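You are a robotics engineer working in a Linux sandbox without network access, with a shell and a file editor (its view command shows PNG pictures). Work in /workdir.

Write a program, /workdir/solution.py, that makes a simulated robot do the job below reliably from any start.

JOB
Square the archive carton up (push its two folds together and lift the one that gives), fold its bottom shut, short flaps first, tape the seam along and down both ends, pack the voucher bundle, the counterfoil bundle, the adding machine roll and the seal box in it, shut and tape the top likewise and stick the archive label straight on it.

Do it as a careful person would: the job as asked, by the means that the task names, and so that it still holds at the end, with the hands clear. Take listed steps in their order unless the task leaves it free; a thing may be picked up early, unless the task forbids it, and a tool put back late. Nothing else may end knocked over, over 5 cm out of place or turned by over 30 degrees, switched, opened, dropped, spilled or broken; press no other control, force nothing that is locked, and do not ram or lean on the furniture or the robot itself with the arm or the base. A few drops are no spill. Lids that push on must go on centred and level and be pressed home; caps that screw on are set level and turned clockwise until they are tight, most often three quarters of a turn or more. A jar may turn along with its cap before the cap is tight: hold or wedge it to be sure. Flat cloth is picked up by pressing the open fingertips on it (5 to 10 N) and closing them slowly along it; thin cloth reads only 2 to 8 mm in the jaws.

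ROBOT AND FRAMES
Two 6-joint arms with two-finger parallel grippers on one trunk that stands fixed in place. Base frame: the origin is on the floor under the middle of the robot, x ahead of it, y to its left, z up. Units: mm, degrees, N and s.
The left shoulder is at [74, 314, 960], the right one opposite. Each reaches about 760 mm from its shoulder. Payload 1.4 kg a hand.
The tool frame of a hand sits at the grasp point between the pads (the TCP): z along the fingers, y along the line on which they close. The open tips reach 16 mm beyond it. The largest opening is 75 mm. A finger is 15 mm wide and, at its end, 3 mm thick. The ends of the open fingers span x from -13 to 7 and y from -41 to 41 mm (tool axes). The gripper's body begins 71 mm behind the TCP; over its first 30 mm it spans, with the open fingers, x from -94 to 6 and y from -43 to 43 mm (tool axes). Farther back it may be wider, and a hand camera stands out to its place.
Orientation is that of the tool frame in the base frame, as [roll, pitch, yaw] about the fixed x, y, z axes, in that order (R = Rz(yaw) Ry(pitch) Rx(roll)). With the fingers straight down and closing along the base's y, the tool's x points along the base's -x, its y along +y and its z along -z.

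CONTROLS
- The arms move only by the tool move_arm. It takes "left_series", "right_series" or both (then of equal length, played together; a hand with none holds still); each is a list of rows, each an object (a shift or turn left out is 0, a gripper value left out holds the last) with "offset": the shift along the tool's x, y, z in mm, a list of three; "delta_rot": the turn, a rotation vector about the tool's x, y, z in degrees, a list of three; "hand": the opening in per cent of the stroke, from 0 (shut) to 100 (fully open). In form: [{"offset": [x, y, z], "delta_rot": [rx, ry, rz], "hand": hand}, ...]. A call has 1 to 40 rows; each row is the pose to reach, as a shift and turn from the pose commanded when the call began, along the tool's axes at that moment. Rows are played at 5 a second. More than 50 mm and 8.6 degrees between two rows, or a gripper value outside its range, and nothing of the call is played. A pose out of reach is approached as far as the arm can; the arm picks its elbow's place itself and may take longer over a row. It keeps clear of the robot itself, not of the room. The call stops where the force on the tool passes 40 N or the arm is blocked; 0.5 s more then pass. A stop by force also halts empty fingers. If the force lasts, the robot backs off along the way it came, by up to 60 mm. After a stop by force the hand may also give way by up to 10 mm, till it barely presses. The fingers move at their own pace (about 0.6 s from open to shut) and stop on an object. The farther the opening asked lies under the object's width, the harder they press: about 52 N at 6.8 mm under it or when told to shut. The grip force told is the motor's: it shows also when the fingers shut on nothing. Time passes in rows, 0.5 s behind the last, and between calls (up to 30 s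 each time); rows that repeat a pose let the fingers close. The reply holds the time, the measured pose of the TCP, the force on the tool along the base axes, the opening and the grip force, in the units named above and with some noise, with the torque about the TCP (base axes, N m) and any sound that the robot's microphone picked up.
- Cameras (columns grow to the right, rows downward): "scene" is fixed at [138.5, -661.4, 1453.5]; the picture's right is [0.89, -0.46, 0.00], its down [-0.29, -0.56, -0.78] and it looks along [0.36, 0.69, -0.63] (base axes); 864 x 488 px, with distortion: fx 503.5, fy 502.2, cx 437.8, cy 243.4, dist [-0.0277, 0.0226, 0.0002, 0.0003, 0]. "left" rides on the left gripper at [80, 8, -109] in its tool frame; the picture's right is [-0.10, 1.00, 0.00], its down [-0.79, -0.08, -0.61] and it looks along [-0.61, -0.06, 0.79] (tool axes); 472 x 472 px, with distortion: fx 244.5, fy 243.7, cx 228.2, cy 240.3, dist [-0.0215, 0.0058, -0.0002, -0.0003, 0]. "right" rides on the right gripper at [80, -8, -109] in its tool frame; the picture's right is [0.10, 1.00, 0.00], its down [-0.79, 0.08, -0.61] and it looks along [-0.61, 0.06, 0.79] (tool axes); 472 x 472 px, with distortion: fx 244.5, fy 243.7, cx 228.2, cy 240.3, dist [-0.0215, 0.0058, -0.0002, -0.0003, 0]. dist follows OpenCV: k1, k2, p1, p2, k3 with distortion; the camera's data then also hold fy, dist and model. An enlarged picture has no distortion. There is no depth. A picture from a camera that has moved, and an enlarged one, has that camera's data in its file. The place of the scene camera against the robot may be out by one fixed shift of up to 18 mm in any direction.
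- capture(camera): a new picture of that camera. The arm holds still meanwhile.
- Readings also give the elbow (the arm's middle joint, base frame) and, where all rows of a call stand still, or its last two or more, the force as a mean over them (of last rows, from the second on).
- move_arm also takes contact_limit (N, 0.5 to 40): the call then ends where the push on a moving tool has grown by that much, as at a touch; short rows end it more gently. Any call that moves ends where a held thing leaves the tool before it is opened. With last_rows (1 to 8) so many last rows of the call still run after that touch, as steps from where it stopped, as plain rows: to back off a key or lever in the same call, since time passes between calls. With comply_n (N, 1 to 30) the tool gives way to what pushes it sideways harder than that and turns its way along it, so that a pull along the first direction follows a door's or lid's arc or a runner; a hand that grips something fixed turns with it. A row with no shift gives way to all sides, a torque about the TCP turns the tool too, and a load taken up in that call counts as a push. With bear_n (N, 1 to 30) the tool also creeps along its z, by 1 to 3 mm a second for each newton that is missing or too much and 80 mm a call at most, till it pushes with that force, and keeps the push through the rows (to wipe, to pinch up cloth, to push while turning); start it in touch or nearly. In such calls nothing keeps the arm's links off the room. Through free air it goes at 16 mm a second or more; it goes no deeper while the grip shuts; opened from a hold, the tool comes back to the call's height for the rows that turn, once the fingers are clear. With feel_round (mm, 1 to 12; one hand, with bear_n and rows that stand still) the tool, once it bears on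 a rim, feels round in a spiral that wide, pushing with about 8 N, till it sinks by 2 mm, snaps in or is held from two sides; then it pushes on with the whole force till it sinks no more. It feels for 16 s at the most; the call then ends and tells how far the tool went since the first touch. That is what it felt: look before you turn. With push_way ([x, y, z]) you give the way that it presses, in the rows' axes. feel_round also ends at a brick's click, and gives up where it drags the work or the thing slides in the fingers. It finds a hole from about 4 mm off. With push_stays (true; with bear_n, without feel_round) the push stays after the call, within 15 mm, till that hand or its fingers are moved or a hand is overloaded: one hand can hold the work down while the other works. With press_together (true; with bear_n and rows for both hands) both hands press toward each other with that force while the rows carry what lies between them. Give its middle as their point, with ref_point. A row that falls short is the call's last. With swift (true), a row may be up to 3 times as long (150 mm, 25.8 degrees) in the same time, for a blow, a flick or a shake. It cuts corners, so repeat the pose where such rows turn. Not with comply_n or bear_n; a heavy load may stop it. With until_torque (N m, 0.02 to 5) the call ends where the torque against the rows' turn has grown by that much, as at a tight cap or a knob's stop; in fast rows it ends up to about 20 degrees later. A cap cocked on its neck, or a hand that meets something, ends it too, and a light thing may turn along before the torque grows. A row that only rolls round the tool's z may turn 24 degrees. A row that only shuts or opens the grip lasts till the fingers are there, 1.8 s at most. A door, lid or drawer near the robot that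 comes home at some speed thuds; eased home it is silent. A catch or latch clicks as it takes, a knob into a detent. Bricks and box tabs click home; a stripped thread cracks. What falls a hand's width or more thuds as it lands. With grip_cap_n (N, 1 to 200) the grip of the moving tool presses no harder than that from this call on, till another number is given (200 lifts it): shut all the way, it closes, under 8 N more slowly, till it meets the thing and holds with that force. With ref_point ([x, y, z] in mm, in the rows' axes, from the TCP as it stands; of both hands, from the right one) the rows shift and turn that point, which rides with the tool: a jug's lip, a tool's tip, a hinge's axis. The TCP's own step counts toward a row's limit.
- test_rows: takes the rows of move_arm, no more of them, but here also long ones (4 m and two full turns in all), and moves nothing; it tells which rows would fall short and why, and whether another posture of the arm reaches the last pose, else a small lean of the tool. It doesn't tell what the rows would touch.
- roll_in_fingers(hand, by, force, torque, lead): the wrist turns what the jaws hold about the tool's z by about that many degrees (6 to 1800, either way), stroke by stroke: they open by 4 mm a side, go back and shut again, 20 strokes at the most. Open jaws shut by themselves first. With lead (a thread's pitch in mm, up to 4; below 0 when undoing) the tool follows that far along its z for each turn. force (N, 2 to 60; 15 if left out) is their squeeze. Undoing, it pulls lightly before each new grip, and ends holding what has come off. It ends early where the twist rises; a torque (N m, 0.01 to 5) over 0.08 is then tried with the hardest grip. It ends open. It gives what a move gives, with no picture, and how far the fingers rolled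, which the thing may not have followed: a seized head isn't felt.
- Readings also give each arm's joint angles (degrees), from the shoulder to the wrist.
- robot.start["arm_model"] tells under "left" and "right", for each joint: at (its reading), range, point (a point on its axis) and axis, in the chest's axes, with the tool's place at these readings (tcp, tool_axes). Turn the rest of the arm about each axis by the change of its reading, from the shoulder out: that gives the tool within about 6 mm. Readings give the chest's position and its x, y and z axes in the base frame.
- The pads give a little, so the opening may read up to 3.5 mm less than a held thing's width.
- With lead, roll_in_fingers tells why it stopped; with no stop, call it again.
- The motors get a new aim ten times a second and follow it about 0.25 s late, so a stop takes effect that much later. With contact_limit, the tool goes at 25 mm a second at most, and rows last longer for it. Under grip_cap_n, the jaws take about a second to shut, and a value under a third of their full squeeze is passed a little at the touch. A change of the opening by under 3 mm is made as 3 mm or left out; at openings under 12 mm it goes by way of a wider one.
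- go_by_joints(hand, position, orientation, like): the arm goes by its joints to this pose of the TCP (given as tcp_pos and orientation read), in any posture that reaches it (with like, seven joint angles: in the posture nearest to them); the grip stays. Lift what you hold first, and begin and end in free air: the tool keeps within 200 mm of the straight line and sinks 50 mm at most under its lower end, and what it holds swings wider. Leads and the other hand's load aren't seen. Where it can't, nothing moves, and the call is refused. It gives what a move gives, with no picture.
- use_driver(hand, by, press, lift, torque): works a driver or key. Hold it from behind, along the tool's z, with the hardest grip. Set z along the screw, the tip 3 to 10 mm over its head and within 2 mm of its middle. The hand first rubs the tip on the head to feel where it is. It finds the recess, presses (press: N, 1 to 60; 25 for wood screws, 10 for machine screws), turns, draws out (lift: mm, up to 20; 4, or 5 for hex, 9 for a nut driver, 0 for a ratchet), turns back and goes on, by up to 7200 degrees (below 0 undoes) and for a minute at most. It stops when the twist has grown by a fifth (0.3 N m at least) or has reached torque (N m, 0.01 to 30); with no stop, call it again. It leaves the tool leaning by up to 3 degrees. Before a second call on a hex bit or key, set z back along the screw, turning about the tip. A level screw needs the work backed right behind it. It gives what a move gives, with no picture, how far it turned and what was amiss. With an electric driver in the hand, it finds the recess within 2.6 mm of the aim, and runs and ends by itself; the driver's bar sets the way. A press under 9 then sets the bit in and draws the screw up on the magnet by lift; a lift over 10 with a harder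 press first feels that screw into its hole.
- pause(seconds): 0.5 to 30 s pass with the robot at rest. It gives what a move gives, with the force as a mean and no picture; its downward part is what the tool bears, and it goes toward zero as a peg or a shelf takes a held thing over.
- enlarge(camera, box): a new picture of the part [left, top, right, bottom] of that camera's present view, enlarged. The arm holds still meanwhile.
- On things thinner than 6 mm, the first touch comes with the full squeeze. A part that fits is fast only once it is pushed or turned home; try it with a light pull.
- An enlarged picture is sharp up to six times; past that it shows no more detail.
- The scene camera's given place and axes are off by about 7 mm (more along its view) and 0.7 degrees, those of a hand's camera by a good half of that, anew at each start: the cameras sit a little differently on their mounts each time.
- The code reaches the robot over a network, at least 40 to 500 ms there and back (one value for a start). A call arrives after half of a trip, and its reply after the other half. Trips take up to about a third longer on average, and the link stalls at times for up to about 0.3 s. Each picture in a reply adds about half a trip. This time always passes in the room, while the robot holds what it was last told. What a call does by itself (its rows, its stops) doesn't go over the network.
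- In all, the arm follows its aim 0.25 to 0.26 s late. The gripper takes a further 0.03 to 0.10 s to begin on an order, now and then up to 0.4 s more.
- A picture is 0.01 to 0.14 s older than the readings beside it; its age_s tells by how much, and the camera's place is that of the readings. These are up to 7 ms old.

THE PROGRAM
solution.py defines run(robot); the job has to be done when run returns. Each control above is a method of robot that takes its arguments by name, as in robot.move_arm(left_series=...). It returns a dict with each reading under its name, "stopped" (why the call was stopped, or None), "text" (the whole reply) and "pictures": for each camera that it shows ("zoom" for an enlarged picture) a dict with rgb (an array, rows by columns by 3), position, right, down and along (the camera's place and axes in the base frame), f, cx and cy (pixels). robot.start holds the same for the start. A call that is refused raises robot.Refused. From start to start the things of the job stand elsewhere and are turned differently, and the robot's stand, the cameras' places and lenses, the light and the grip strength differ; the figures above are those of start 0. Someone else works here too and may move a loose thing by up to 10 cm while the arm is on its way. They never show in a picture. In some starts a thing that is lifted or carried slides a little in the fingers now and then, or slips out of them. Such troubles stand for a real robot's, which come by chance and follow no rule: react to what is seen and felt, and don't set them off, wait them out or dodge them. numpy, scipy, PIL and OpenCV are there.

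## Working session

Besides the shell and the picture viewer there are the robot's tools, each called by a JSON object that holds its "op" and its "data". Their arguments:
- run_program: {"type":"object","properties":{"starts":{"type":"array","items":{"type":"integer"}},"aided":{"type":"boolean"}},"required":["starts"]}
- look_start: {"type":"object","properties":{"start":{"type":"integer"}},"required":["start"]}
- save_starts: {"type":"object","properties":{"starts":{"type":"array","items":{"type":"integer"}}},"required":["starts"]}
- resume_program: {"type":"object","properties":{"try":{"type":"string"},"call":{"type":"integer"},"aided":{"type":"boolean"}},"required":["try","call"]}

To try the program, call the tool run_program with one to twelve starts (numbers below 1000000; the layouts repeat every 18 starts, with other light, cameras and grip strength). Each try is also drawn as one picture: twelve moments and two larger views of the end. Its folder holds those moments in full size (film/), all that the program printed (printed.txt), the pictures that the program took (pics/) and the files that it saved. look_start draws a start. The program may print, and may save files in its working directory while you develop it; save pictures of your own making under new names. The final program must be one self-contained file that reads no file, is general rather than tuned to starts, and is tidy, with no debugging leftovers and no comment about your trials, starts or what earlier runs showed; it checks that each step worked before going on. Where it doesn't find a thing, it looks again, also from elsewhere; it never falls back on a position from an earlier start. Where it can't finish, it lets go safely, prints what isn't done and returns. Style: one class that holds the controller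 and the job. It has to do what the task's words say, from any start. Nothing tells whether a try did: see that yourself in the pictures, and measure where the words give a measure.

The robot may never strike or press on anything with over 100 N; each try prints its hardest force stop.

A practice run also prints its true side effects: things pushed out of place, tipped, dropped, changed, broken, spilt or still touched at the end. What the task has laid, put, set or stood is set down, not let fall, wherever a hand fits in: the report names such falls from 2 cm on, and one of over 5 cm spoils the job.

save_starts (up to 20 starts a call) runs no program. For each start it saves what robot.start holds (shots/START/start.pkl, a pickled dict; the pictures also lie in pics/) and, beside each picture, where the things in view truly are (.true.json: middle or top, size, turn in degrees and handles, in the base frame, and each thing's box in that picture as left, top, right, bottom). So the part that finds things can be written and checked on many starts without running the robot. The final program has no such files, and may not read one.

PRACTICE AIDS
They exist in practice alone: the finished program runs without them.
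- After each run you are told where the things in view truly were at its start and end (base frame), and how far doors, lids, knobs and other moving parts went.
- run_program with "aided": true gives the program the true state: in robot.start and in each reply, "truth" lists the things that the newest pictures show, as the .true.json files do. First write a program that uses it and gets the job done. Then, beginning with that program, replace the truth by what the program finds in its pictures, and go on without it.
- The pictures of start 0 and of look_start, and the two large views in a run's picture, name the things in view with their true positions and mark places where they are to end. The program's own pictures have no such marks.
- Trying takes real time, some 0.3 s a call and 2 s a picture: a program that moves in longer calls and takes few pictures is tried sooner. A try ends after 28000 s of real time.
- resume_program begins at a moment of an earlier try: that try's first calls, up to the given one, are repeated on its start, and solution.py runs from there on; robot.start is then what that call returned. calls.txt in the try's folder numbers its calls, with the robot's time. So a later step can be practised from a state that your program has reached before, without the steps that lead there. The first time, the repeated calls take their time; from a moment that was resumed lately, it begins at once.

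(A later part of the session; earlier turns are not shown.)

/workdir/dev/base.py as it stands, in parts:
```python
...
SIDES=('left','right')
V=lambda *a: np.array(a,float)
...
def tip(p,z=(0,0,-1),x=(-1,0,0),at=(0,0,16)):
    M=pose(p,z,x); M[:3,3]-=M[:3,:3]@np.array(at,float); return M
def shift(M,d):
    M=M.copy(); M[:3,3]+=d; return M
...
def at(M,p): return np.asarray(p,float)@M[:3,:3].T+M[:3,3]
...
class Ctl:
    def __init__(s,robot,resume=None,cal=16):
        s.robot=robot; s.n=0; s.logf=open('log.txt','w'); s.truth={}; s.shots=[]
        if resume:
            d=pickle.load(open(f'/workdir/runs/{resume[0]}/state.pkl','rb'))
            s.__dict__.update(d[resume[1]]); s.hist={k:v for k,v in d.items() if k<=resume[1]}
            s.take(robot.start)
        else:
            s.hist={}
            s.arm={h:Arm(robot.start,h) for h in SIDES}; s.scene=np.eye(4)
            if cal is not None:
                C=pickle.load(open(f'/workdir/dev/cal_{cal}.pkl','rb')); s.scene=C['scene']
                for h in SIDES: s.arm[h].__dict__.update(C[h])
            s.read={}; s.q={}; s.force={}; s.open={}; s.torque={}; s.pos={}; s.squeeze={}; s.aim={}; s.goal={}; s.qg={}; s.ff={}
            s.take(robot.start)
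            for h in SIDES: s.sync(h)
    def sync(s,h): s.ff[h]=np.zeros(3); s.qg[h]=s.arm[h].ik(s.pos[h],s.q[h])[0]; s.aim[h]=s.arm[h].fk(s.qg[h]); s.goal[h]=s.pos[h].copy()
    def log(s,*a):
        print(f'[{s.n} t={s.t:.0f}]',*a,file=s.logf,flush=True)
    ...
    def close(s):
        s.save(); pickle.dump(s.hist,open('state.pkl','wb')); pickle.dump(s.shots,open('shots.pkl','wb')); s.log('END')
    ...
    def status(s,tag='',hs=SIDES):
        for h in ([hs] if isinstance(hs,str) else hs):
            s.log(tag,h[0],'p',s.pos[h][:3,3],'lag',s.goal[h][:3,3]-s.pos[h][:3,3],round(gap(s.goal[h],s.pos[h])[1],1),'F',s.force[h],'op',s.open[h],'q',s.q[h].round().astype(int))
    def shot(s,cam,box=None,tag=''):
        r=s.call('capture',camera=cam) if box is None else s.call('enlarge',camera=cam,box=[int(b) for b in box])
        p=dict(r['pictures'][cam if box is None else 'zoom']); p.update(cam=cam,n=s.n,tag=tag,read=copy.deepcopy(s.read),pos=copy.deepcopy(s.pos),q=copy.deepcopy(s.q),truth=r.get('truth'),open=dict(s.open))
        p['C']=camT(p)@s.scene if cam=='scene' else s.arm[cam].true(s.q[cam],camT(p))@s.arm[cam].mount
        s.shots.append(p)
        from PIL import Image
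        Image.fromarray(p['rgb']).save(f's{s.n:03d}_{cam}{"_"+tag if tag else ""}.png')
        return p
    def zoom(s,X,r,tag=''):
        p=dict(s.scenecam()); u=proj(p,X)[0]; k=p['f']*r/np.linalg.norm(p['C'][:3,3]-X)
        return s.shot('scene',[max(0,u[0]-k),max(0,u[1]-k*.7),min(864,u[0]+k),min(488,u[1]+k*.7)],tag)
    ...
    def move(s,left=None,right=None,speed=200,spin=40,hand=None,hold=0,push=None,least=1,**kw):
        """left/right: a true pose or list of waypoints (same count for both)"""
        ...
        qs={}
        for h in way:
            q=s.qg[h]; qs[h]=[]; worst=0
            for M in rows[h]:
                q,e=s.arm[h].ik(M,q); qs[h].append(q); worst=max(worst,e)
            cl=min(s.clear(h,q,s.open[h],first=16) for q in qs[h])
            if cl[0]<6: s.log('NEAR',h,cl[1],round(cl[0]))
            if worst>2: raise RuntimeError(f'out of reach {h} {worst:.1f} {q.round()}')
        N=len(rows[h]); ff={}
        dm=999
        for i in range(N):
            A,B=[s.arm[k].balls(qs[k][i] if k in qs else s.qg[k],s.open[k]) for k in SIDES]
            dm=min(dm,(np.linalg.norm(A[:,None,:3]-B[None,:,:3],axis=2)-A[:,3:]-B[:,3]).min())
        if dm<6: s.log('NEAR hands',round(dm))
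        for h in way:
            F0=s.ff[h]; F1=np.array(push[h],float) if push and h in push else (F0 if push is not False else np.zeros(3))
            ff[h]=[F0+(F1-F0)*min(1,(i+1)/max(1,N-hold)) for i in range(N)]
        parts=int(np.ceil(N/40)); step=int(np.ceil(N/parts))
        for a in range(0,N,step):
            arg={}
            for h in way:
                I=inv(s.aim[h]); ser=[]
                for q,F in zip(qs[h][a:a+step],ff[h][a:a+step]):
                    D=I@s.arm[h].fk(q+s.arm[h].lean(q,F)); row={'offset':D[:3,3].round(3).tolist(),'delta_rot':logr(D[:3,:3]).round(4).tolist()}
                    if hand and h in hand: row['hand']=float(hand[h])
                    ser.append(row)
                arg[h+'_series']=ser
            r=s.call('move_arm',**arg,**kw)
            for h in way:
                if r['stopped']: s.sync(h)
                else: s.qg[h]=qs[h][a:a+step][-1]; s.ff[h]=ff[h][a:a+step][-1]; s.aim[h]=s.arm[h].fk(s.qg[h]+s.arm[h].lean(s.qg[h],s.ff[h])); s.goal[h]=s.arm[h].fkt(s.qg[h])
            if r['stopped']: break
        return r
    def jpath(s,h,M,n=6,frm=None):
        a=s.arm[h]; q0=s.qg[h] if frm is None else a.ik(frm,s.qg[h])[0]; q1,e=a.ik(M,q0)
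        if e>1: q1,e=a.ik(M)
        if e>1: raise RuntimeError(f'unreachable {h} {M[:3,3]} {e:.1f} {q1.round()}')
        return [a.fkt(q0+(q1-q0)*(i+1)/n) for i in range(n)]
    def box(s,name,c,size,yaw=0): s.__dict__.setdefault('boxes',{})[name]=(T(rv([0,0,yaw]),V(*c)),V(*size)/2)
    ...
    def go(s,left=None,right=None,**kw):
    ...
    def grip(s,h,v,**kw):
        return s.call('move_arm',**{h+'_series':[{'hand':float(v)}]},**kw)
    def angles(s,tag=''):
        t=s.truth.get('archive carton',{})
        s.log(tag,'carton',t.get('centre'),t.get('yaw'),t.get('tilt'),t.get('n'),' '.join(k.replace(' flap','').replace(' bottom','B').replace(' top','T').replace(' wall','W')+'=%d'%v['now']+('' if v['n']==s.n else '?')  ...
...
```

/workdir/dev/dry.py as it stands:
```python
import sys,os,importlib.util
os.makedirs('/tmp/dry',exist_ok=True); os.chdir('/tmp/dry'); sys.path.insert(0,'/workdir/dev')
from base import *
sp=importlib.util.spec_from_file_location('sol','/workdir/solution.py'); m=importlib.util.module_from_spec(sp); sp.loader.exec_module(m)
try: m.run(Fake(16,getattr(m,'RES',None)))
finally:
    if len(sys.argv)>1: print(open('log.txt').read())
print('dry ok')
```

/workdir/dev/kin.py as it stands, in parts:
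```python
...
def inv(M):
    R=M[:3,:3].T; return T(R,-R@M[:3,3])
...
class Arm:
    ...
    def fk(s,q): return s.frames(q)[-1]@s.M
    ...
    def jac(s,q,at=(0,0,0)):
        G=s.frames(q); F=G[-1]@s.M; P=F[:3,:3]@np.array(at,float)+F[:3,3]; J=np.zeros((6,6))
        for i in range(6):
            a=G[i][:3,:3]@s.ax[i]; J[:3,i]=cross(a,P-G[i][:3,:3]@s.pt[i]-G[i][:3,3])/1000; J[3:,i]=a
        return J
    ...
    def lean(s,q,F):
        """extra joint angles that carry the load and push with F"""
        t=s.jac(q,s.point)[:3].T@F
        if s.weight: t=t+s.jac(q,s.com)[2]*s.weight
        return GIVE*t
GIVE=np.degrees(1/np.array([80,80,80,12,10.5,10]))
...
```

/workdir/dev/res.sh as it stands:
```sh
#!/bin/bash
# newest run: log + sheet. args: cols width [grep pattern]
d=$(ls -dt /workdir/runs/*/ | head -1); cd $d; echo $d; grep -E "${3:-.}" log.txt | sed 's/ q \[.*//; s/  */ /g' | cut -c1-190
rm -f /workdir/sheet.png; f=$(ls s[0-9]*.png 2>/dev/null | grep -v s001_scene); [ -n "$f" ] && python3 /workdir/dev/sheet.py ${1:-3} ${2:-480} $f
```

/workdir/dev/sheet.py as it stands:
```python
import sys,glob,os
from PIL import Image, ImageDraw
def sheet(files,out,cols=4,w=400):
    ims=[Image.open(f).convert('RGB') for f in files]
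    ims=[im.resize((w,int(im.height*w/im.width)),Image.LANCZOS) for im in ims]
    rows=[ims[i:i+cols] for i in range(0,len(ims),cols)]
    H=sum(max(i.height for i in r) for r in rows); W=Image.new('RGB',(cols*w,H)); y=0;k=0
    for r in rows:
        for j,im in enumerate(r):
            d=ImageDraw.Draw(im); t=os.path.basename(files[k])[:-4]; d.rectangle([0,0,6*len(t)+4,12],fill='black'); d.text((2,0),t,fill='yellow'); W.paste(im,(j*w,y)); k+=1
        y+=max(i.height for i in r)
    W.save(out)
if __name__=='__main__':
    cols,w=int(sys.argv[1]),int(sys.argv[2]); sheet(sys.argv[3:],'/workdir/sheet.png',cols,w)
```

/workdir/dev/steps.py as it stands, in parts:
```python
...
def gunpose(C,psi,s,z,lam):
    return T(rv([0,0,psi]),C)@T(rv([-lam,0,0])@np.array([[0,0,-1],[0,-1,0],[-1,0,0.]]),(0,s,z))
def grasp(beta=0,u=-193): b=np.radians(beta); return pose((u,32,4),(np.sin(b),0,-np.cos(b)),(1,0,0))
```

{"op": "resume_program", "data": {"try": "034_start16", "call": 45, "aided": true}}

```text
start 16: the program ran to its end; ended at 187 s after 11 calls; force stops 0; side effects: none; picture: runs/041_start16/film.png
truly, at the start (base frame, mm): archive carton middle [480.0, -10.0, 752.0], turned -90.0 degrees; voucher bundle middle [394.0, 282.0, 776.0], turned -99.0 degrees; archive carton inside top [440.0, -10.0, 828.0], turned -90.0 degrees; counterfoil bundle middle [590.0, 251.0, 774.0], turned -99.0 degrees; adding machine roll middle [499.0, 310.0, 781.0], turned -99.0 degrees; seal box middle [485.0, 223.0, 777.0], turned -99.0 degrees; archive label middle [413.0, -400.0, 837.0], turned -90.0 degrees; label feeder middle [439.0, -400.0, 799.0], turned -90.0 degrees; tape board middle [495.0, -470.0, 764.0], turned -90.0 degrees; red tape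 gun middle [559.0, -472.0, 791.0], turned -90.0 degrees; archive carton right bottom flap middle [400.0, -195.0, 754.0], turned to -0.0 degrees (shut 90.0, open 0.0); archive carton back bottom flap middle [396.0, -160.0, 761.0], turned to 0.0 degrees (shut 90.0, open 0.0); goods board middle [495.0, 266.0, 764.0], turned -99.0 degrees; archive carton back wall middle [480.0, -160.0, 761.0], turned to 178.0 degrees (shut 90.0, open 0.0)
truly, at the end (base frame, mm): archive carton middle [341.0, -27.0, 871.0], turned -89.0 degrees; voucher bundle middle [394.0, 282.0, 776.0], turned -99.0 degrees; archive carton inside top [418.0, -26.0, 911.0], turned -89.0 degrees; counterfoil bundle middle [590.0, 251.0, 774.0], turned -99.0 degrees; adding machine roll middle [499.0, 310.0, 781.0], turned -99.0 degrees; seal box middle [485.0, 223.0, 777.0], turned -99.0 degrees; archive carton back bottom flap middle [465.0, -31.0, 941.0], turned to 50.8 degrees (shut 90.0, open 0.0); archive carton front bottom flap middle [371.0, -27.0, 941.0], turned to 51.0 degrees (shut 90.0, open 0.0); archive carton right bottom flap middle [421.0, -103.0, 913.0], turned to 90.0 degrees (shut 90.0, open 0.0); archive carton left bottom flap middle [415.0, 45.0, 912.0], turned to 91.7 degrees (shut 90.0, open 0.0); archive carton back wall middle [495.0, -31.0, 871.0], turned to 92.6 degrees (shut 90.0, open 0.0); archive carton left wall middle [416.0, 83.0, 871.0], turned to 87.4 degrees (shut 90.0, open 0.0); archive carton right wall middle [420.0, -141.0, 871.0], turned to 87.4 degrees (shut 90.0, open 0.0); archive carton left top flap middle [416.0, 83.0, 792.0], turned to -0.0 degrees (shut 90.0, open 0.0); archive carton back top flap middle [494.0, -31.0, 788.0], turned to 0.7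 degrees (shut 90.0, open 0.0); archive carton front top flap middle [342.0, -27.0, 788.0], turned to 1.4 degrees (shut 90.0, open 0.0)
truly, parts that move: archive carton right bottom flap turns from 90 (shut) to 0 (open) degrees: -0 at the start, -0 to 90 on the way, 90 at the end; archive carton back bottom flap turns from 90 (shut) to 0 (open) degrees: 0 at the start, -1.5 to 90.3 on the way, 50.8 at the end; archive carton back wall turns from 90 (shut) to 0 (open) degrees: 178 at the start, 91.4 to 178 on the way, 92.6 at the end; archive carton left bottom flap turns from 90 (shut) to 0 (open) degrees: 91.8 at the start, 91.7 to 91.8 on the way, 91.7 at the end; archive carton left wall turns from 90 (shut) to 0 (open) degrees: 87.5 at the start, 87.4 to 88.6 on the way, 87.4 at the end; archive carton front bottom flap turns from 90 (shut) to 0 (open) degrees: -1.5 at the start, -1.5 to 90.3 on the way, 51 at the end; archive carton right wall turns from 90 (shut) to 0 (open) degrees: 87.5 at the start, 87.4 to 88.6 on the way, 87.4 at the end; archive carton left top flap turns from 90 (shut) to 0 (open) degrees: -0 at the start, -0 to -0 on the way, -0 at the end
```

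```bash
cd /workdir; dev/res.sh 1 600
```

```text
/workdir/runs/041_start16/
[48 t=173] 0 l p [324.7 -20.3 992. ] lag [-5.7 1. -5. ] 2.0 F [-3.2 2.2 2.7] op 0.0
[48 t=173] 0 r p [513.6 -22.2 988.4] lag [ 0.2 -0.5 -6. ] 0.7 F [-0.1 -2.1 4. ] op 0.0
[48 t=173] carton [344.0, -23.0, 871.0] -88.0 90 48 backB=0 backT=1 backW=91 frontB=3 frontT=0 leftB=91 leftT=0 leftW=88 rightB=89 rightT=0 rightW=88
[49 t=174] 15 l p [339.7 -18.2 989.7] lag [-1. -1.1 -5.3] 1.0 F [-6.9 2.7 4.3] op 0.0
[49 t=174] 15 r p [499. -22.9 987.5] lag [-4.8 0.2 -7.7] 1.7 F [ 3. -0.4 4.9] op 0.0
[49 t=174] carton [344.0, -23.0, 871.0] -88.0 90 49 backB=11 backT=1 backW=91 frontB=14 frontT=0 leftB=91 leftT=0 leftW=88 rightB=89 rightT=0 rightW=88
[50 t=176] 32 l p [362. -17.9 979.6] lag [-2.7 -1.4 -4.1] 1.0 F [-4.4 1.1 3.9] op 0.0
[50 t=176] 32 r p [485.6 -23.2 984.3] lag [-12.1 0.5 -13.4] 3.6 F [ 4.4 -1.6 7.5] op 0.0
[50 t=176] carton [344.0, -24.0, 871.0] -88.0 90 50 backB=21 backT=1 backW=91 frontB=33 frontT=0 leftB=91 leftT=0 leftW=88 rightB=89 rightT=0 rightW=88
[51 t=178] 50 l p [383.5 -17.5 961.4] lag [-6.3 -1.8 -1.6] 1.8 F [-1.5 1.1 4.2] op 0.0
[51 t=178] 50 r p [465. -23.9 971.8] lag [ -9.4 1.2 -16.6] 3.4 F [ 2. -3.2 8.1] op 0.0
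[51 t=178] carton [346.0, -24.0, 871.0] -88.0 90 51 backB=40 backT=2 backW=91 frontB=52 frontT=-1 leftB=91 leftT=0 leftW=88 rightB=89 rightT=0 rightW=88
[52 t=179] 70 l p [386.8 -16.1 952.1] lag [ 0.3 2.3 -8.1] 1.5 F [-1.5 -0.4 5.8] op 0.0
[52 t=179] 70 r p [452. -24.8 950. ] lag [-4.2 -3.5 -9.2] 1.9 F [ 0.6 -0.2 7.9] op 0.0
[52 t=179] carton [346.0, -24.0, 871.0] -88.0 90 52 backB=61 backT=2 backW=91 frontB=61 frontT=0 leftB=91 leftT=0 leftW=88 rightB=89 rightT=0 rightW=88
[53 t=180] 90 l p [389.5 -14.4 928.9] lag [ 7.5 6.1 -0.9] 1.8 F [-3. -1.1 6.2] op 0.0
[53 t=180] 90 r p [442.5 -30.5 927.7] lag [-2.7 -3.2 -1.3] 1.3 F [2. 2.1 5.3] op 0.0
[53 t=180] carton [343.0, -24.0, 871.0] -88.0 90 53 backB=88 backT=0 backW=92 frontB=90 frontT=1 leftB=91 leftT=0 leftW=87 rightB=89 rightT=0 rightW=87
[55 t=186] free carton [341.0, -27.0, 871.0] -89.0 90 55 backB=50 backT=0 backW=92 frontB=51 frontT=1 leftB=91 leftT=0 leftW=87 rightB=90 rightT=0 rightW=87
[56 t=186] END
```

```bash
cd /workdir
cat runs/017_start16/solution.py; cat > solution.py <<'E'
import sys
sys.path.insert(0,'/workdir/dev')
from steps import *
RES=('041_start16',56)
def run(robot):
    c=Ctl(robot,RES)
    try:
        C=V(418,-26,0); l=np.radians(48)
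        S=lambda z,y=50:tip(C+V(0,y,z),(0,-np.sin(l),-np.cos(l)),(0,1,0),(4,0,14))
        c.box('carton',C+V(0,0,858),(156,230,216))
        c.go(left=S(990),right=shift(c.goal['right'],(0,-120,0)),hand={'left':80})
        del c.boxes['carton']
        c.move(left=S(950),speed=60,push={'left':(0,0,-3)}); c.status('straddle','left'); c.angles()
        c.move(left=S(920),speed=40,push={'left':(0,0,-14)}); c.status('straddle','left'); c.angles()
        c.box('carton',C+V(0,0,835),(156,230,170))
        G0=T(np.array([[0,1,0],[-1,0,0],[0,0,1.]]),V(510,-613,791)); g=G0@grasp()
        c.go(right=shift(g,(0,0,70)),hand={'right':55}); c.move(right=g,speed=80); c.grip('right',0); c.status('gun','right'); c.angles()
        c.zoom(C+V(0,0,900),230,'held')
        GT=grasp(); a=c.arm['right']; a.weight=3.9; a.com=at(inv(GT),(-125,45,0)); a.point=at(inv(GT),(0,0,0))
        c.move(right=shift(g,(0,0,130)),speed=100); c.status('up','right')
        del c.boxes['gun']
        c.go(right=gunpose(C,0,-190,930,0)@GT); c.status('there','right'); c.angles()
        c.zoom(C+V(0,-170,930),130,'gun'); c.shot('left'); c.shot('right')
    finally: c.close()
E
python3 dev/dry.py v 2>&1| grep -E "NEAR|dry|Error"
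```

```text
import sys
sys.path.insert(0,'/workdir/dev')
from base import *
RES=('016_start16',15)
def run(robot):
    c=Ctl(robot,RES)
    try:
        b=np.radians(20); GT=pose((-193,33,16),(np.sin(b),0,-np.cos(b)),(1,0,0)); a=c.arm['right']
        a.weight=3.9; a.com=at(inv(GT),(-125,45,0)); a.point=at(inv(GT),(0,0,0))
        def G(p,lam): return T(rv([-lam,0,0])@np.array([[0,0,-1],[0,-1,0],[-1,0,0.]]),p)@GT
        def st(t):
            M=c.pos['right']@inv(GT); c.log(t,'roller',M[:3,3],'u',M[:3,0]*57.3,'w',M[:3,2]*57.3,'F',c.force['right'],'T',c.torque['right']*100); c.angles()
        c.move(right=G((480,-245,860),15),left=tip((480,80,800),(.2,-.6,-1)),least=4); st('up')
        c.move(right=G((480,-245,790),15),left=tip((480,80,757),(.2,-.6,-1)),speed=80,push={'left':(0,0,-10)}); st('near')
        c.move(right=G((480,-245,775),15),speed=30,push={'right':(0,0,-6)},least=5,hold=3); st('press')
        for y in (-225,-195,-155,-115):
            c.move(right=G((480,y,775),15),speed=40); st(y)
        c.zoom(V(480,-180,780),160,'laid')
        c.move(right=G((480,-105,790),15),speed=40,push=False); st('lift')
        c.zoom(V(480,-180,780),160,'lift'); c.shot('scene')
    finally: c.close()
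  File "/workdir/dev/dry.py", line 5, in <module>
    if worst>2: raise RuntimeError(f'out of reach {h} {worst:.1f} {q.round()}')
RuntimeError: out of reach right 19.1 [ -8.  57.  32.  88.  91. -95.]
```

```bash
cd /workdir; sed -i 's/c.move(right=shift(g,(0,0,130)),speed=100)/c.move(right=[shift(g,(0,0,40)),turn(shift(g,(-10,0,130)),(0,-25,0))],speed=100)/' solution.py; sed -i "s/del c.boxes\['gun'\]/del c.boxes['gun']; a.load=np.c_[at(inv(GT),[(0,0,-12),(0,0,12),(-12,24,0),(-105,57,0),(-240,32,0),(-285,32,0),(-50,20,0)]),[16,16,25,58,22,22,30]]/" solution.py; python3 dev/dry.py v 2>&1| grep -E "NEAR|dry|Error"
```

```text
dry ok
```

{"op": "resume_program", "data": {"try": "041_start16", "call": 56, "aided": true}}

```text
start 16: the program ran to its end; ended at 213 s after 12 calls; force stops 0; side effects: tape gun is still touched; archive carton back bottom is still touched; archive carton front bottom is still touched; picture: runs/042_start16/film.png
truly, at the start (base frame, mm): archive carton middle [480.0, -10.0, 752.0], turned -90.0 degrees; voucher bundle middle [394.0, 282.0, 776.0], turned -99.0 degrees; archive carton inside top [440.0, -10.0, 828.0], turned -90.0 degrees; counterfoil bundle middle [590.0, 251.0, 774.0], turned -99.0 degrees; adding machine roll middle [499.0, 310.0, 781.0], turned -99.0 degrees; seal box middle [485.0, 223.0, 777.0], turned -99.0 degrees; archive label middle [413.0, -400.0, 837.0], turned -90.0 degrees; label feeder middle [439.0, -400.0, 799.0], turned -90.0 degrees; tape board middle [495.0, -470.0, 764.0], turned -90.0 degrees; red tape gun middle [559.0, -472.0, 791.0], turned -90.0 degrees; archive carton right bottom flap middle [400.0, -195.0, 754.0], turned to -0.0 degrees (shut 90.0, open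 0.0); archive carton back bottom flap middle [396.0, -160.0, 761.0], turned to 0.0 degrees (shut 90.0, open 0.0); goods board middle [495.0, 266.0, 764.0], turned -99.0 degrees; archive carton back wall middle [480.0, -160.0, 761.0], turned to 178.0 degrees (shut 90.0, open 0.0)
truly, at the end (base frame, mm): archive carton middle [341.0, -27.0, 871.0], turned -89.0 degrees; voucher bundle middle [394.0, 282.0, 776.0], turned -99.0 degrees; archive carton inside top [418.0, -26.0, 911.0], turned -89.0 degrees; counterfoil bundle middle [590.0, 251.0, 774.0], turned -99.0 degrees; adding machine roll middle [499.0, 310.0, 781.0], turned -99.0 degrees; archive label middle [413.0, -400.0, 837.0], turned -90.0 degrees; archive carton left bottom flap middle [415.0, 45.0, 912.0], turned to 91.7 degrees (shut 90.0, open 0.0); archive carton front bottom flap middle [379.0, -27.0, 917.0], turned to 90.3 degrees (shut 90.0, open 0.0); archive carton back bottom flap middle [457.0, -31.0, 917.0], turned to 90.3 degrees (shut 90.0, open 0.0); archive carton left wall middle [416.0, 83.0, 871.0], turned to 87.4 degrees (shut 90.0, open 0.0); red tape gun middle [418.0, -264.0, 1063.0], turned -98.0 degrees; archive carton back wall middle [495.0, -31.0, 871.0], turned to 92.6 degrees (shut 90.0, open 0.0); archive carton right bottom flap middle [421.0, -103.0, 913.0], turned to 90.0 degrees (shut 90.0, open 0.0); archive carton left top flap middle [416.0, 83.0, 792.0], turned to -0.0 degrees (shut 90.0, open 0.0); archive carton front top flap middle [342.0, -27.0, 788.0], turned to 1.4 degrees (shut 90.0, open 0.0); archive carton right wall middle [420.0, -141.0, 871.0], turned to 87.4 degrees (shut 90.0, open 0.0)
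truly, parts that move: archive carton right bottom flap turns from 90 (shut) to 0 (open) degrees: -0 at the start, -0 to 90 on the way, 90 at the end; archive carton back bottom flap turns from 90 (shut) to 0 (open) degrees: 0 at the start, -1.5 to 90.3 on the way, 90.3 at the end; archive carton back wall turns from 90 (shut) to 0 (open) degrees: 178 at the start, 91.4 to 178 on the way, 92.6 at the end; archive carton left bottom flap turns from 90 (shut) to 0 (open) degrees: 91.8 at the start, 91.7 to 91.8 on the way, 91.7 at the end; archive carton left wall turns from 90 (shut) to 0 (open) degrees: 87.5 at the start, 87.4 to 88.6 on the way, 87.4 at the end; archive carton front bottom flap turns from 90 (shut) to 0 (open) degrees: -1.5 at the start, -1.5 to 90.3 on the way, 90.3 at the end; archive carton right wall turns from 90 (shut) to 0 (open) degrees: 87.5 at the start, 87.4 to 88.6 on the way, 87.4 at the end; archive carton left top flap turns from 90 (shut) to 0 (open) degrees: -0 at the start, -0 to -0 on the way, -0 at the end
```

```bash
cd /workdir; dev/res.sh 2 600
```

```text
/workdir/runs/042_start16/
[58 t=194] straddle l p [418.9 33.4 961.2] lag [-0.9 -1.7 1.1] 0.6 F [-1.3 0. 1.6] op 59.8
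[58 t=194] carton [341.0, -27.0, 871.0] -89.0 90 58 backB=61 backT=0 backW=92 frontB=60 frontT=1 leftB=91 leftT=0 leftW=87 rightB=90 rightT=0? rightW=87
[59 t=196] straddle l p [414.3 32.8 931.8] lag [ 3.7 -1.1 0.6] 1.6 F [ 0. -0.9 14.3] op 59.8
[59 t=196] carton [341.0, -27.0, 871.0] -89.0 90 59 backB=90 backT=0 backW=92 frontB=90 frontT=1 leftB=91 leftT=0 leftW=87 rightB=90 rightT=0? rightW=87
[62 t=202] gun r p [ 542.7 -419.2 797.9] lag [-0.7 -0.8 -2.9] 0.3 F [-1.3 0.3 0.3] op 21.8
[62 t=202] carton [341.0, -27.0, 871.0] -89.0 90 62 backB=90 backT=0? backW=92 frontB=90 frontT=1? leftB=91 leftT=0 leftW=87 rightB=90 rightT=0? rightW=87?
[64 t=206] up r p [ 529.2 -418.7 920.9] lag [ 2.8 -1.3 4.1] 1.3 F [ 1.5 0.5 -4.1] op 21.8
[65 t=211] there r p [ 414.5 -248.1 1117.2] lag [-0.5 0.1 5.8] 1.5 F [ 2.1 0.7 -2.2] op 21.8
[65 t=211] carton [341.0, -27.0, 871.0] -89.0 90 65 backB=90 backT=0 backW=92 frontB=90 frontT=1 leftB=91 leftT=0 leftW=87 rightB=90 rightT=0? rightW=87?
[68 t=211] END
```

View /workdir/sheet.png

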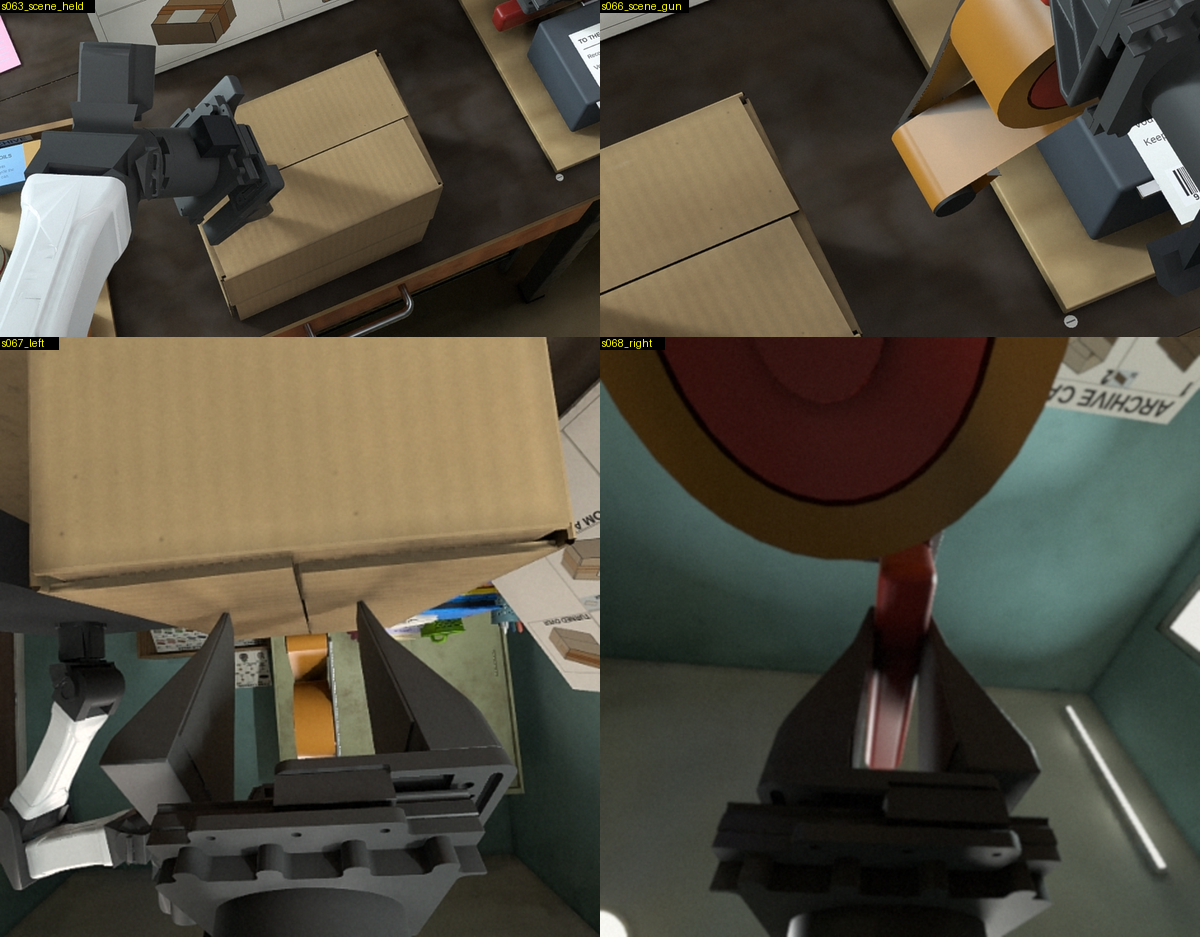

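```bash
cd /workdir
cat > solution.py <<'E'
import sys
sys.path.insert(0,'/workdir/dev')
from steps import *
RES=('042_start16',68)
def run(robot):
    c=Ctl(robot,RES)
    try:
        C=V(418,-27,0); GT=grasp(); del c.boxes['carton']
        G=lambda s,z,lam:gunpose(C,0,s,z,lam)@GT
        def st(t):
            M=c.pos['right']@inv(GT); c.log(t,'roller',M[:3,3]-C,'u',M[:3,0]*57.3,'F',c.force['right'],'Fl',c.force['left']); c.angles()
        c.move(right=G(-150,872,-8),speed=100); st('near')
        c.move(right=G(-126,872,-8),speed=30,push={'right':(0,5,0)},hold=3); st('press'); c.zoom(C+V(0,-120,890),100,'press')
        c.move(right=G(-126,895,-8),speed=30); st('up1')
        c.move(right=G(-126,916,-8),speed=30); st('up2'); c.zoom(C+V(0,-120,890),100,'up')
        c.move(right=[G(-113-13*np.cos(t),918+13*np.sin(t),-8+14*t) for t in (.5,1,1.57)],speed=30,push={'right':(0,1,-6)}); st('corner')
        c.move(right=G(-80,931,14),speed=30); st('top1'); c.zoom(C+V(0,-100,900),120,'top1')
        c.move(right=G(-40,931,10),speed=30); st('top2'); c.zoom(C+V(0,-100,900),120,'top2')
    finally: c.close()
E
python3 dev/dry.py v 2>&1| grep -E "NEAR|dry|Error"
```

```text
dry ok
```

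{"op": "resume_program", "data": {"try": "042_start16", "call": 68, "aided": true}}

```text
start 16: the program ran to its end; ended at 232 s after 11 calls; force stops 0; side effects: tape gun is still touched; archive carton back bottom is still touched; archive carton front bottom is still touched; picture: runs/043_start16/film.png
truly, at the start (base frame, mm): archive carton middle [480.0, -10.0, 752.0], turned -90.0 degrees; voucher bundle middle [394.0, 282.0, 776.0], turned -99.0 degrees; archive carton inside top [440.0, -10.0, 828.0], turned -90.0 degrees; counterfoil bundle middle [590.0, 251.0, 774.0], turned -99.0 degrees; adding machine roll middle [499.0, 310.0, 781.0], turned -99.0 degrees; seal box middle [485.0, 223.0, 777.0], turned -99.0 degrees; archive label middle [413.0, -400.0, 837.0], turned -90.0 degrees; label feeder middle [439.0, -400.0, 799.0], turned -90.0 degrees; tape board middle [495.0, -470.0, 764.0], turned -90.0 degrees; red tape gun middle [559.0, -472.0, 791.0], turned -90.0 degrees; archive carton right bottom flap middle [400.0, -195.0, 754.0], turned to -0.0 degrees (shut 90.0, open 0.0); archive carton back bottom flap middle [396.0, -160.0, 761.0], turned to 0.0 degrees (shut 90.0, open 0.0); goods board middle [495.0, 266.0, 764.0], turned -99.0 degrees; archive carton back wall middle [480.0, -160.0, 761.0], turned to 178.0 degrees (shut 90.0, open 0.0)
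truly, at the end (base frame, mm): archive carton middle [340.0, -26.0, 871.0], turned -89.0 degrees; voucher bundle middle [394.0, 282.0, 776.0], turned -99.0 degrees; archive carton inside top [417.0, -25.0, 911.0], turned -89.0 degrees; counterfoil bundle middle [590.0, 251.0, 774.0], turned -99.0 degrees; adding machine roll middle [499.0, 310.0, 781.0], turned -99.0 degrees; archive label middle [413.0, -400.0, 837.0], turned -90.0 degrees; archive carton left bottom flap middle [415.0, 46.0, 912.0], turned to 91.7 degrees (shut 90.0, open 0.0); archive carton front bottom flap middle [379.0, -25.0, 917.0], turned to 90.3 degrees (shut 90.0, open 0.0); archive carton back bottom flap middle [456.0, -31.0, 917.0], turned to 90.3 degrees (shut 90.0, open 0.0); archive carton left wall middle [416.0, 84.0, 871.0], turned to 87.4 degrees (shut 90.0, open 0.0); red tape gun middle [406.0, -138.0, 1038.0], turned -106.0 degrees; archive carton back wall middle [494.0, -30.0, 871.0], turned to 92.6 degrees (shut 90.0, open 0.0); archive carton right bottom flap middle [420.0, -102.0, 913.0], turned to 90.0 degrees (shut 90.0, open 0.0); archive carton left top flap middle [416.0, 84.0, 792.0], turned to -0.0 degrees (shut 90.0, open 0.0); archive carton front top flap middle [341.0, -26.0, 788.0], turned to 1.4 degrees (shut 90.0, open 0.0); goods board middle [495.0, 266.0, 764.0], turned -99.0 degrees
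truly, parts that move: archive carton right bottom flap turns from 90 (shut) to 0 (open) degrees: -0 at the start, -0 to 90 on the way, 90 at the end; archive carton back bottom flap turns from 90 (shut) to 0 (open) degrees: 0 at the start, 0 to 90.3 on the way, 90.3 at the end; archive carton back wall turns from 90 (shut) to 0 (open) degrees: 178 at the start, 92.6 to 178 on the way, 92.6 at the end; archive carton front bottom flap turns from 90 (shut) to 0 (open) degrees: 51 at the start, 51 to 90.3 on the way, 90.3 at the end; archive carton left bottom flap turns from 90 (shut) to 0 (open) degrees: 91.7 at the start, 91.7 to 91.7 on the way, 91.7 at the end; archive carton left wall turns from 90 (shut) to 0 (open) degrees: 87.4 at the start, 87.4 to 87.4 on the way, 87.4 at the end; archive carton right wall turns from 90 (shut) to 0 (open) degrees: 87.4 at the start, 87.4 to 87.4 on the way, 87.4 at the end; archive carton left top flap turns from 90 (shut) to 0 (open) degrees: -0 at the start, -0 to -0 on the way, -0 at the end
```

```bash
cd /workdir; dev/res.sh 2 600
```

```text
/workdir/runs/043_start16/
[69 t=215] near roller [ -7.2 -150.1 866.7] u [ -1.5 7.6 -56.8] F [-0.2 -0.5 -3.4] Fl [-0.4 -0.3 14.3]
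[69 t=215] carton [341.0, -27.0, 871.0] -89.0 90 69 backB=90 backT=0 backW=92 frontB=90 frontT=1 leftB=91 leftT=0 leftW=87 rightB=90 rightT=0? rightW=87?
[70 t=217] press roller [ -7.8 -123.2 865. ] u [ -1.6 8.4 -56.7] F [-1.3 -5.5 -4.2] Fl [-0. 0.1 14.3]
[70 t=217] carton [341.0, -27.0, 871.0] -89.0 90 70 backB=90 backT=0 backW=92 frontB=90 frontT=1 leftB=91 leftT=0 leftW=87 rightB=90 rightT=0? rightW=87?
[72 t=220] move_arm ['heard: rip']
[72 t=220] up1 roller [ -10.3 -123.3 883.1] u [ -2.3 8. -56.7] F [ 0.2 -4.7 -4.8] Fl [-0.3 0.2 15.2]
[72 t=220] carton [341.0, -27.0, 871.0] -89.0 90 72 backB=90 backT=0? backW=92 frontB=90 frontT=1 leftB=91 leftT=0 leftW=87 rightB=90 rightT=0? rightW=87?
[73 t=221] move_arm ['heard: rip']
[73 t=221] up2 roller [ -9.8 -123.7 903.2] u [ -2.3 8. -56.7] F [ 0.5 -3.8 -4.7] Fl [ 0.4 -0.4 14.4]
[73 t=221] carton [341.0, -27.0, 871.0] -89.0 90 73 backB=90 backT=0? backW=92 frontB=90 frontT=1 leftB=91 leftT=0 leftW=87 rightB=90 rightT=0? rightW=87?
[75 t=226] corner roller [ -26. -126.4 891.8] u [ -6. -17.9 -54.1] F [-1.5 -1.8 -5. ] Fl [ 0.3 1.3 14. ]
[75 t=226] carton [341.0, -27.0, 871.0] -89.0 90 75 backB=90 backT=0? backW=92 frontB=90 frontT=1 leftB=91 leftT=0 leftW=87 rightB=90 rightT=0? rightW=87?
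[76 t=228] top1 roller [ -27.5 -122.3 893. ] u [ -7. -21.5 -52.7] F [-1.4 -4.1 -5.8] Fl [ 0.7 0.6 14.2]
[76 t=228] carton [341.0, -27.0, 871.0] -89.0 90 76 backB=90 backT=0? backW=92 frontB=90 frontT=1 leftB=91 leftT=0 leftW=87 rightB=90 rightT=0? rightW=87?
[78 t=231] top2 roller [ -31.2 -119.3 892.2] u [ -8.6 -23.4 -51.6] F [ 0.7 -5.7 -3.2] Fl [-0.1 0.5 14.2]
[78 t=231] carton [340.0, -26.0, 871.0] -89.0 90 78 backB=90 backT=0? backW=92 frontB=90 frontT=1 leftB=91 leftT=0 leftW=87 rightB=90 rightT=0? rightW=87?
[79 t=231] END
```

View /workdir/sheet.png

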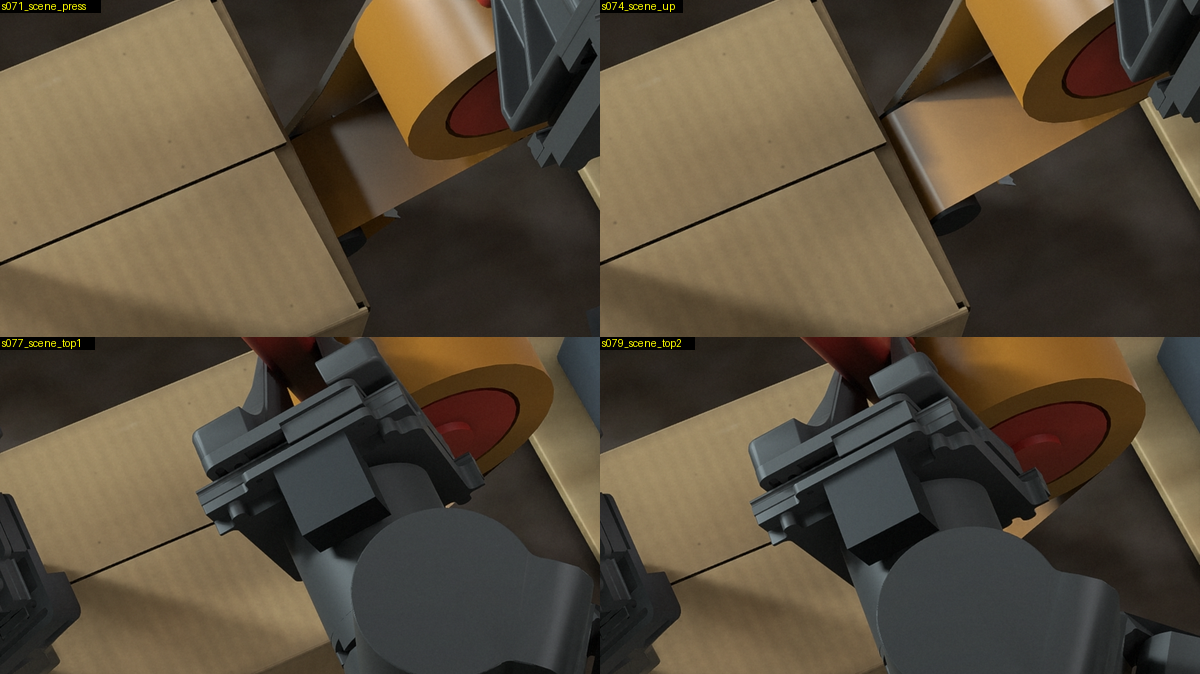

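```bash
cd /workdir
python3 - <<'E'
s=open('dev/base.py').read()
s=s.replace("    def sync(s,h): s.ff[h]=np.zeros(3);","    def sync(s,h): s.trim[h]=np.zeros(6); s.want[h]=np.zeros(6); s.ff[h]=np.zeros(3);")
s=s.replace("s.robot=robot; s.n=0;","s.robot=robot; s.n=0; s.trim={h:np.zeros(6) for h in SIDES}; s.want={h:np.zeros(6) for h in SIDES};")
s=s.replace("""            ff[h]=[F0+(F1-F0)*min(1,(i+1)/max(1,N-hold)) for i in range(N)]
""","""            ff[h]=[F0+(F1-F0)*min(1,(i+1)/max(1,N-hold)) for i in range(N)]
            if push is False: s.want[h]=np.zeros(6)
            tr[h]=[s.trim[h]+(s.want[h]-s.trim[h])*min(1,(i+1)/max(1,N-hold)) for i in range(N)]
""").replace("N=len(rows[h]); ff={}","N=len(rows[h]); ff={}; tr={}")
s=s.replace("""for q,F in zip(qs[h][a:a+step],ff[h][a:a+step]):
                    D=I@s.arm[h].fk(q+s.arm[h].lean(q,F));""","""for q,F,t in zip(qs[h][a:a+step],ff[h][a:a+step],tr[h][a:a+step]):
                    D=I@s.arm[h].fk(q+s.arm[h].lean(q,F)+t);""")
s=s.replace("s.ff[h]=ff[h][a:a+step][-1]; s.aim[h]=s.arm[h].fk(s.qg[h]+s.arm[h].lean(s.qg[h],s.ff[h]));","s.ff[h]=ff[h][a:a+step][-1]; s.trim[h]=tr[h][a:a+step][-1]; s.aim[h]=s.arm[h].fk(s.qg[h]+s.arm[h].lean(s.qg[h],s.ff[h])+s.trim[h]);")
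s=s.replace("    def jpath(","""    def firm(s,h,n=None,gain=.8):
        a=s.arm[h]; e=s.qg[h]-s.q[h]
        if n is not None:
            j=np.asarray(n,float)@a.jac(s.q[h],a.point)[:3]; e=e-GIVE*j*(j@e)/(j@(GIVE*j))
        s.want[h]=np.clip(s.trim[h]+gain*e,-GIVE*[8,8,8,2,2,2],GIVE*[8,8,8,2,2,2])
    def jpath(""")
open('dev/base.py','w').write(s)
E
cat > solution.py <<'E'
import sys
sys.path.insert(0,'/workdir/dev')
from steps import *
RES=('043_start16',69)
def run(robot):
    c=Ctl(robot,RES)
    try:
        C=V(418,-27,0); GT=grasp()
        G=lambda s,z,lam:gunpose(C+V(4,0,0),0,s,z,lam)@GT
        def st(t):
            M=c.pos['right']@inv(GT); c.log(t,'roller',M[:3,3]-C,'u',M[:3,0]*57.3,'F',c.force['right'],'trim',c.trim['right'])
        def to(s,z,lam,F,n,**k):
            c.firm('right',n); c.move(right=G(s,z,lam),speed=40,push={'right':F},least=3,**k); st((s,z,lam))
        Y,Z=(0,1,0),(0,0,1)
        to(-140,868,-8,(0,0,0),None); to(-135,868,-8,(0,0,0),None); to(-124,868,-8,(0,4,0),None)
        for z in (885,902,918): to(-124,z,-8,(0,4,0),Y)
        to(-120,932,-4,(0,1.5,0),Y); to(-105,934,0,(0,1.5,-1),None); to(-95,931,0,(0,1.5,-6),None); c.angles()
        for s in (-65,-35): to(s,931,0,(0,1.5,-6),Z)
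        c.angles(); c.zoom(C+V(0,-100,900),120,'top')
    finally: c.close()
E
python3 dev/dry.py v 2>&1| grep -E "NEAR|dry|Error"
```

```text
dry ok
```

{"op": "resume_program", "data": {"try": "043_start16", "call": 69, "aided": true}}

```text
start 16: the program ran to its end; ended at 233 s after 12 calls; force stops 0; side effects: tape gun is still touched; archive carton back bottom is still touched; archive carton front bottom is still touched; picture: runs/044_start16/film.png
truly, at the start (base frame, mm): archive carton middle [480.0, -10.0, 752.0], turned -90.0 degrees; voucher bundle middle [394.0, 282.0, 776.0], turned -99.0 degrees; archive carton inside top [440.0, -10.0, 828.0], turned -90.0 degrees; counterfoil bundle middle [590.0, 251.0, 774.0], turned -99.0 degrees; adding machine roll middle [499.0, 310.0, 781.0], turned -99.0 degrees; seal box middle [485.0, 223.0, 777.0], turned -99.0 degrees; archive label middle [413.0, -400.0, 837.0], turned -90.0 degrees; label feeder middle [439.0, -400.0, 799.0], turned -90.0 degrees; tape board middle [495.0, -470.0, 764.0], turned -90.0 degrees; red tape gun middle [559.0, -472.0, 791.0], turned -90.0 degrees; archive carton right bottom flap middle [400.0, -195.0, 754.0], turned to -0.0 degrees (shut 90.0, open 0.0); archive carton back bottom flap middle [396.0, -160.0, 761.0], turned to 0.0 degrees (shut 90.0, open 0.0); goods board middle [495.0, 266.0, 764.0], turned -99.0 degrees; archive carton back wall middle [480.0, -160.0, 761.0], turned to 178.0 degrees (shut 90.0, open 0.0)
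truly, at the end (base frame, mm): archive carton middle [341.0, -27.0, 871.0], turned -89.0 degrees; voucher bundle middle [394.0, 282.0, 776.0], turned -99.0 degrees; archive carton inside top [418.0, -25.0, 911.0], turned -89.0 degrees; counterfoil bundle middle [590.0, 251.0, 774.0], turned -99.0 degrees; adding machine roll middle [499.0, 310.0, 781.0], turned -99.0 degrees; archive label middle [413.0, -400.0, 837.0], turned -90.0 degrees; archive carton left bottom flap middle [415.0, 46.0, 912.0], turned to 91.7 degrees (shut 90.0, open 0.0); archive carton front bottom flap middle [380.0, -26.0, 917.0], turned to 90.4 degrees (shut 90.0, open 0.0); archive carton back bottom flap middle [457.0, -30.0, 917.0], turned to 90.3 degrees (shut 90.0, open 0.0); archive carton left wall middle [416.0, 84.0, 871.0], turned to 87.7 degrees (shut 90.0, open 0.0); red tape gun middle [423.0, -112.0, 1072.0], turned -4.0 degrees; archive carton back wall middle [495.0, -29.0, 871.0], turned to 92.3 degrees (shut 90.0, open 0.0); archive carton left top flap middle [416.0, 84.0, 792.0], turned to -0.0 degrees (shut 90.0, open 0.0); archive carton front top flap middle [342.0, -27.0, 788.0], turned to 1.4 degrees (shut 90.0, open 0.0); archive carton right wall middle [421.0, -140.0, 871.0], turned to 87.7 degrees (shut 90.0, open 0.0); goods board middle [495.0, 266.0, 764.0], turned -99.0 degrees
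truly, parts that move: archive carton right bottom flap turns from 90 (shut) to 0 (open) degrees: -0 at the start, -0 to 90.4 on the way, 90.4 at the end; archive carton back bottom flap turns from 90 (shut) to 0 (open) degrees: 0 at the start, 0 to 90.3 on the way, 90.3 at the end; archive carton back wall turns from 90 (shut) to 0 (open) degrees: 178 at the start, 92.3 to 178 on the way, 92.3 at the end; archive carton left bottom flap turns from 90 (shut) to 0 (open) degrees: 91.7 at the start, 91.7 to 91.7 on the way, 91.7 at the end; archive carton front bottom flap turns from 90 (shut) to 0 (open) degrees: 90.3 at the start, 90.3 to 90.4 on the way, 90.4 at the end; archive carton left wall turns from 90 (shut) to 0 (open) degrees: 87.4 at the start, 87.4 to 87.7 on the way, 87.7 at the end; archive carton left top flap turns from 90 (shut) to 0 (open) degrees: -0 at the start, -0 to -0 on the way, -0 at the end; archive carton front top flap turns from 90 (shut) to 0 (open) degrees: 1.4 at the start, 1.4 to 1.4 on the way, 1.4 at the end
```

```bash
cd /workdir; dev/res.sh 1 700
```

```text
/workdir/runs/044_start16/
[70 t=216] (-140, 868, -8) roller [ 3. -140. 866.8] u [ -0.2 8.1 -56.7] F [-0.1 0.4 -3.1] trim [-0.3 0.3 0.2 -1.8 -0. -0.1]
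[71 t=218] (-135, 868, -8) roller [ 2.2 -135.4 865.3] u [ -0.4 8. -56.7] F [-0.1 -1.4 -5.5] trim [-0.2 0.2 0.1 -1.9 -0.2 -0.3]
[72 t=219] (-124, 868, -8) roller [ 2.9 -124. 866.1] u [ -0.3 8.3 -56.7] F [-0.1 -4. -2.6] trim [-0.3 0.2 -0.1 -2. -0.4 -0.4]
[73 t=221] (-124, 885, -8) roller [ 2.7 -123.9 880.6] u [ -0.3 7.8 -56.8] F [-0.4 -4.1 -7. ] trim [-0.1 0.1 -0.3 -2.1 -0.2 -0.7]
[74 t=222] move_arm ['heard: rip']
[74 t=222] (-124, 902, -8) roller [ 3.3 -124. 902.3] u [ 0.1 8. -56.7] F [ 0.9 -3.5 -5.7] trim [-0.4 -0.3 -0.6 -1.7 -0.6 -0.6]
[75 t=224] move_arm ['heard: rip']
[75 t=224] (-124, 918, -8) roller [ 4.3 -124.5 918.4] u [ 0.1 8. -56.7] F [ 0.1 -3.4 -3.9] trim [-0.4 -0.1 -0.7 -1.7 -0.5 -0.6]
[76 t=226] (-120, 932, -4) roller [ 8. -105.3 943.2] u [ 1.6 6.3 -56.9] F [-1.2 -0.5 -6.5] trim [-0.1 -0.1 -0.6 -1.6 0.1 -0.6]
[77 t=227] (-105, 934, 0) roller [ 3.1 -101.4 933.2] u [ -0.3 0.3 -57.3] F [-0.7 -1.4 -5.3] trim [-0.4 0.1 -0.5 -0.3 1. -1.7]
[78 t=229] move_arm ['heard: rip']
[78 t=229] (-95, 931, 0) roller [ 2.9 -100.6 931.8] u [ -0.2 -1.2 -57.3] F [-0.4 -1.1 1.4] trim [-0.5 -0.3 -0.2 -0.6 1. -2.1]
[78 t=229] carton [341.0, -27.0, 871.0] -89.0 90 78 backB=90 backT=0? backW=92 frontB=90 frontT=1 leftB=91 leftT=0 leftW=87 rightB=90 rightT=0? rightW=87
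[79 t=230] move_arm ['heard: rip']
[79 t=230] (-65, 931, 0) roller [ 5.4 -67. 931.9] u [ 0.4 -0.1 -57.3] F [ 0.1 -1.1 3.4] trim [-0.5 -0.2 0.2 -1.3 1. -1.3]
[80 t=232] move_arm ['heard: rip']
[80 t=232] (-35, 931, 0) roller [ 5.8 -35.9 932. ] u [ 0.2 0.2 -57.3] F [ 0.1 -0.4 1.9] trim [-0.5 -0.2 0. -0.8 0.6 -0.9]
[80 t=232] carton [341.0, -27.0, 871.0] -89.0 90 80 backB=90 backT=0? backW=92 frontB=90 frontT=1 leftB=91 leftT=0 leftW=87 rightB=90 rightT=0? rightW=87
[81 t=232] END
```

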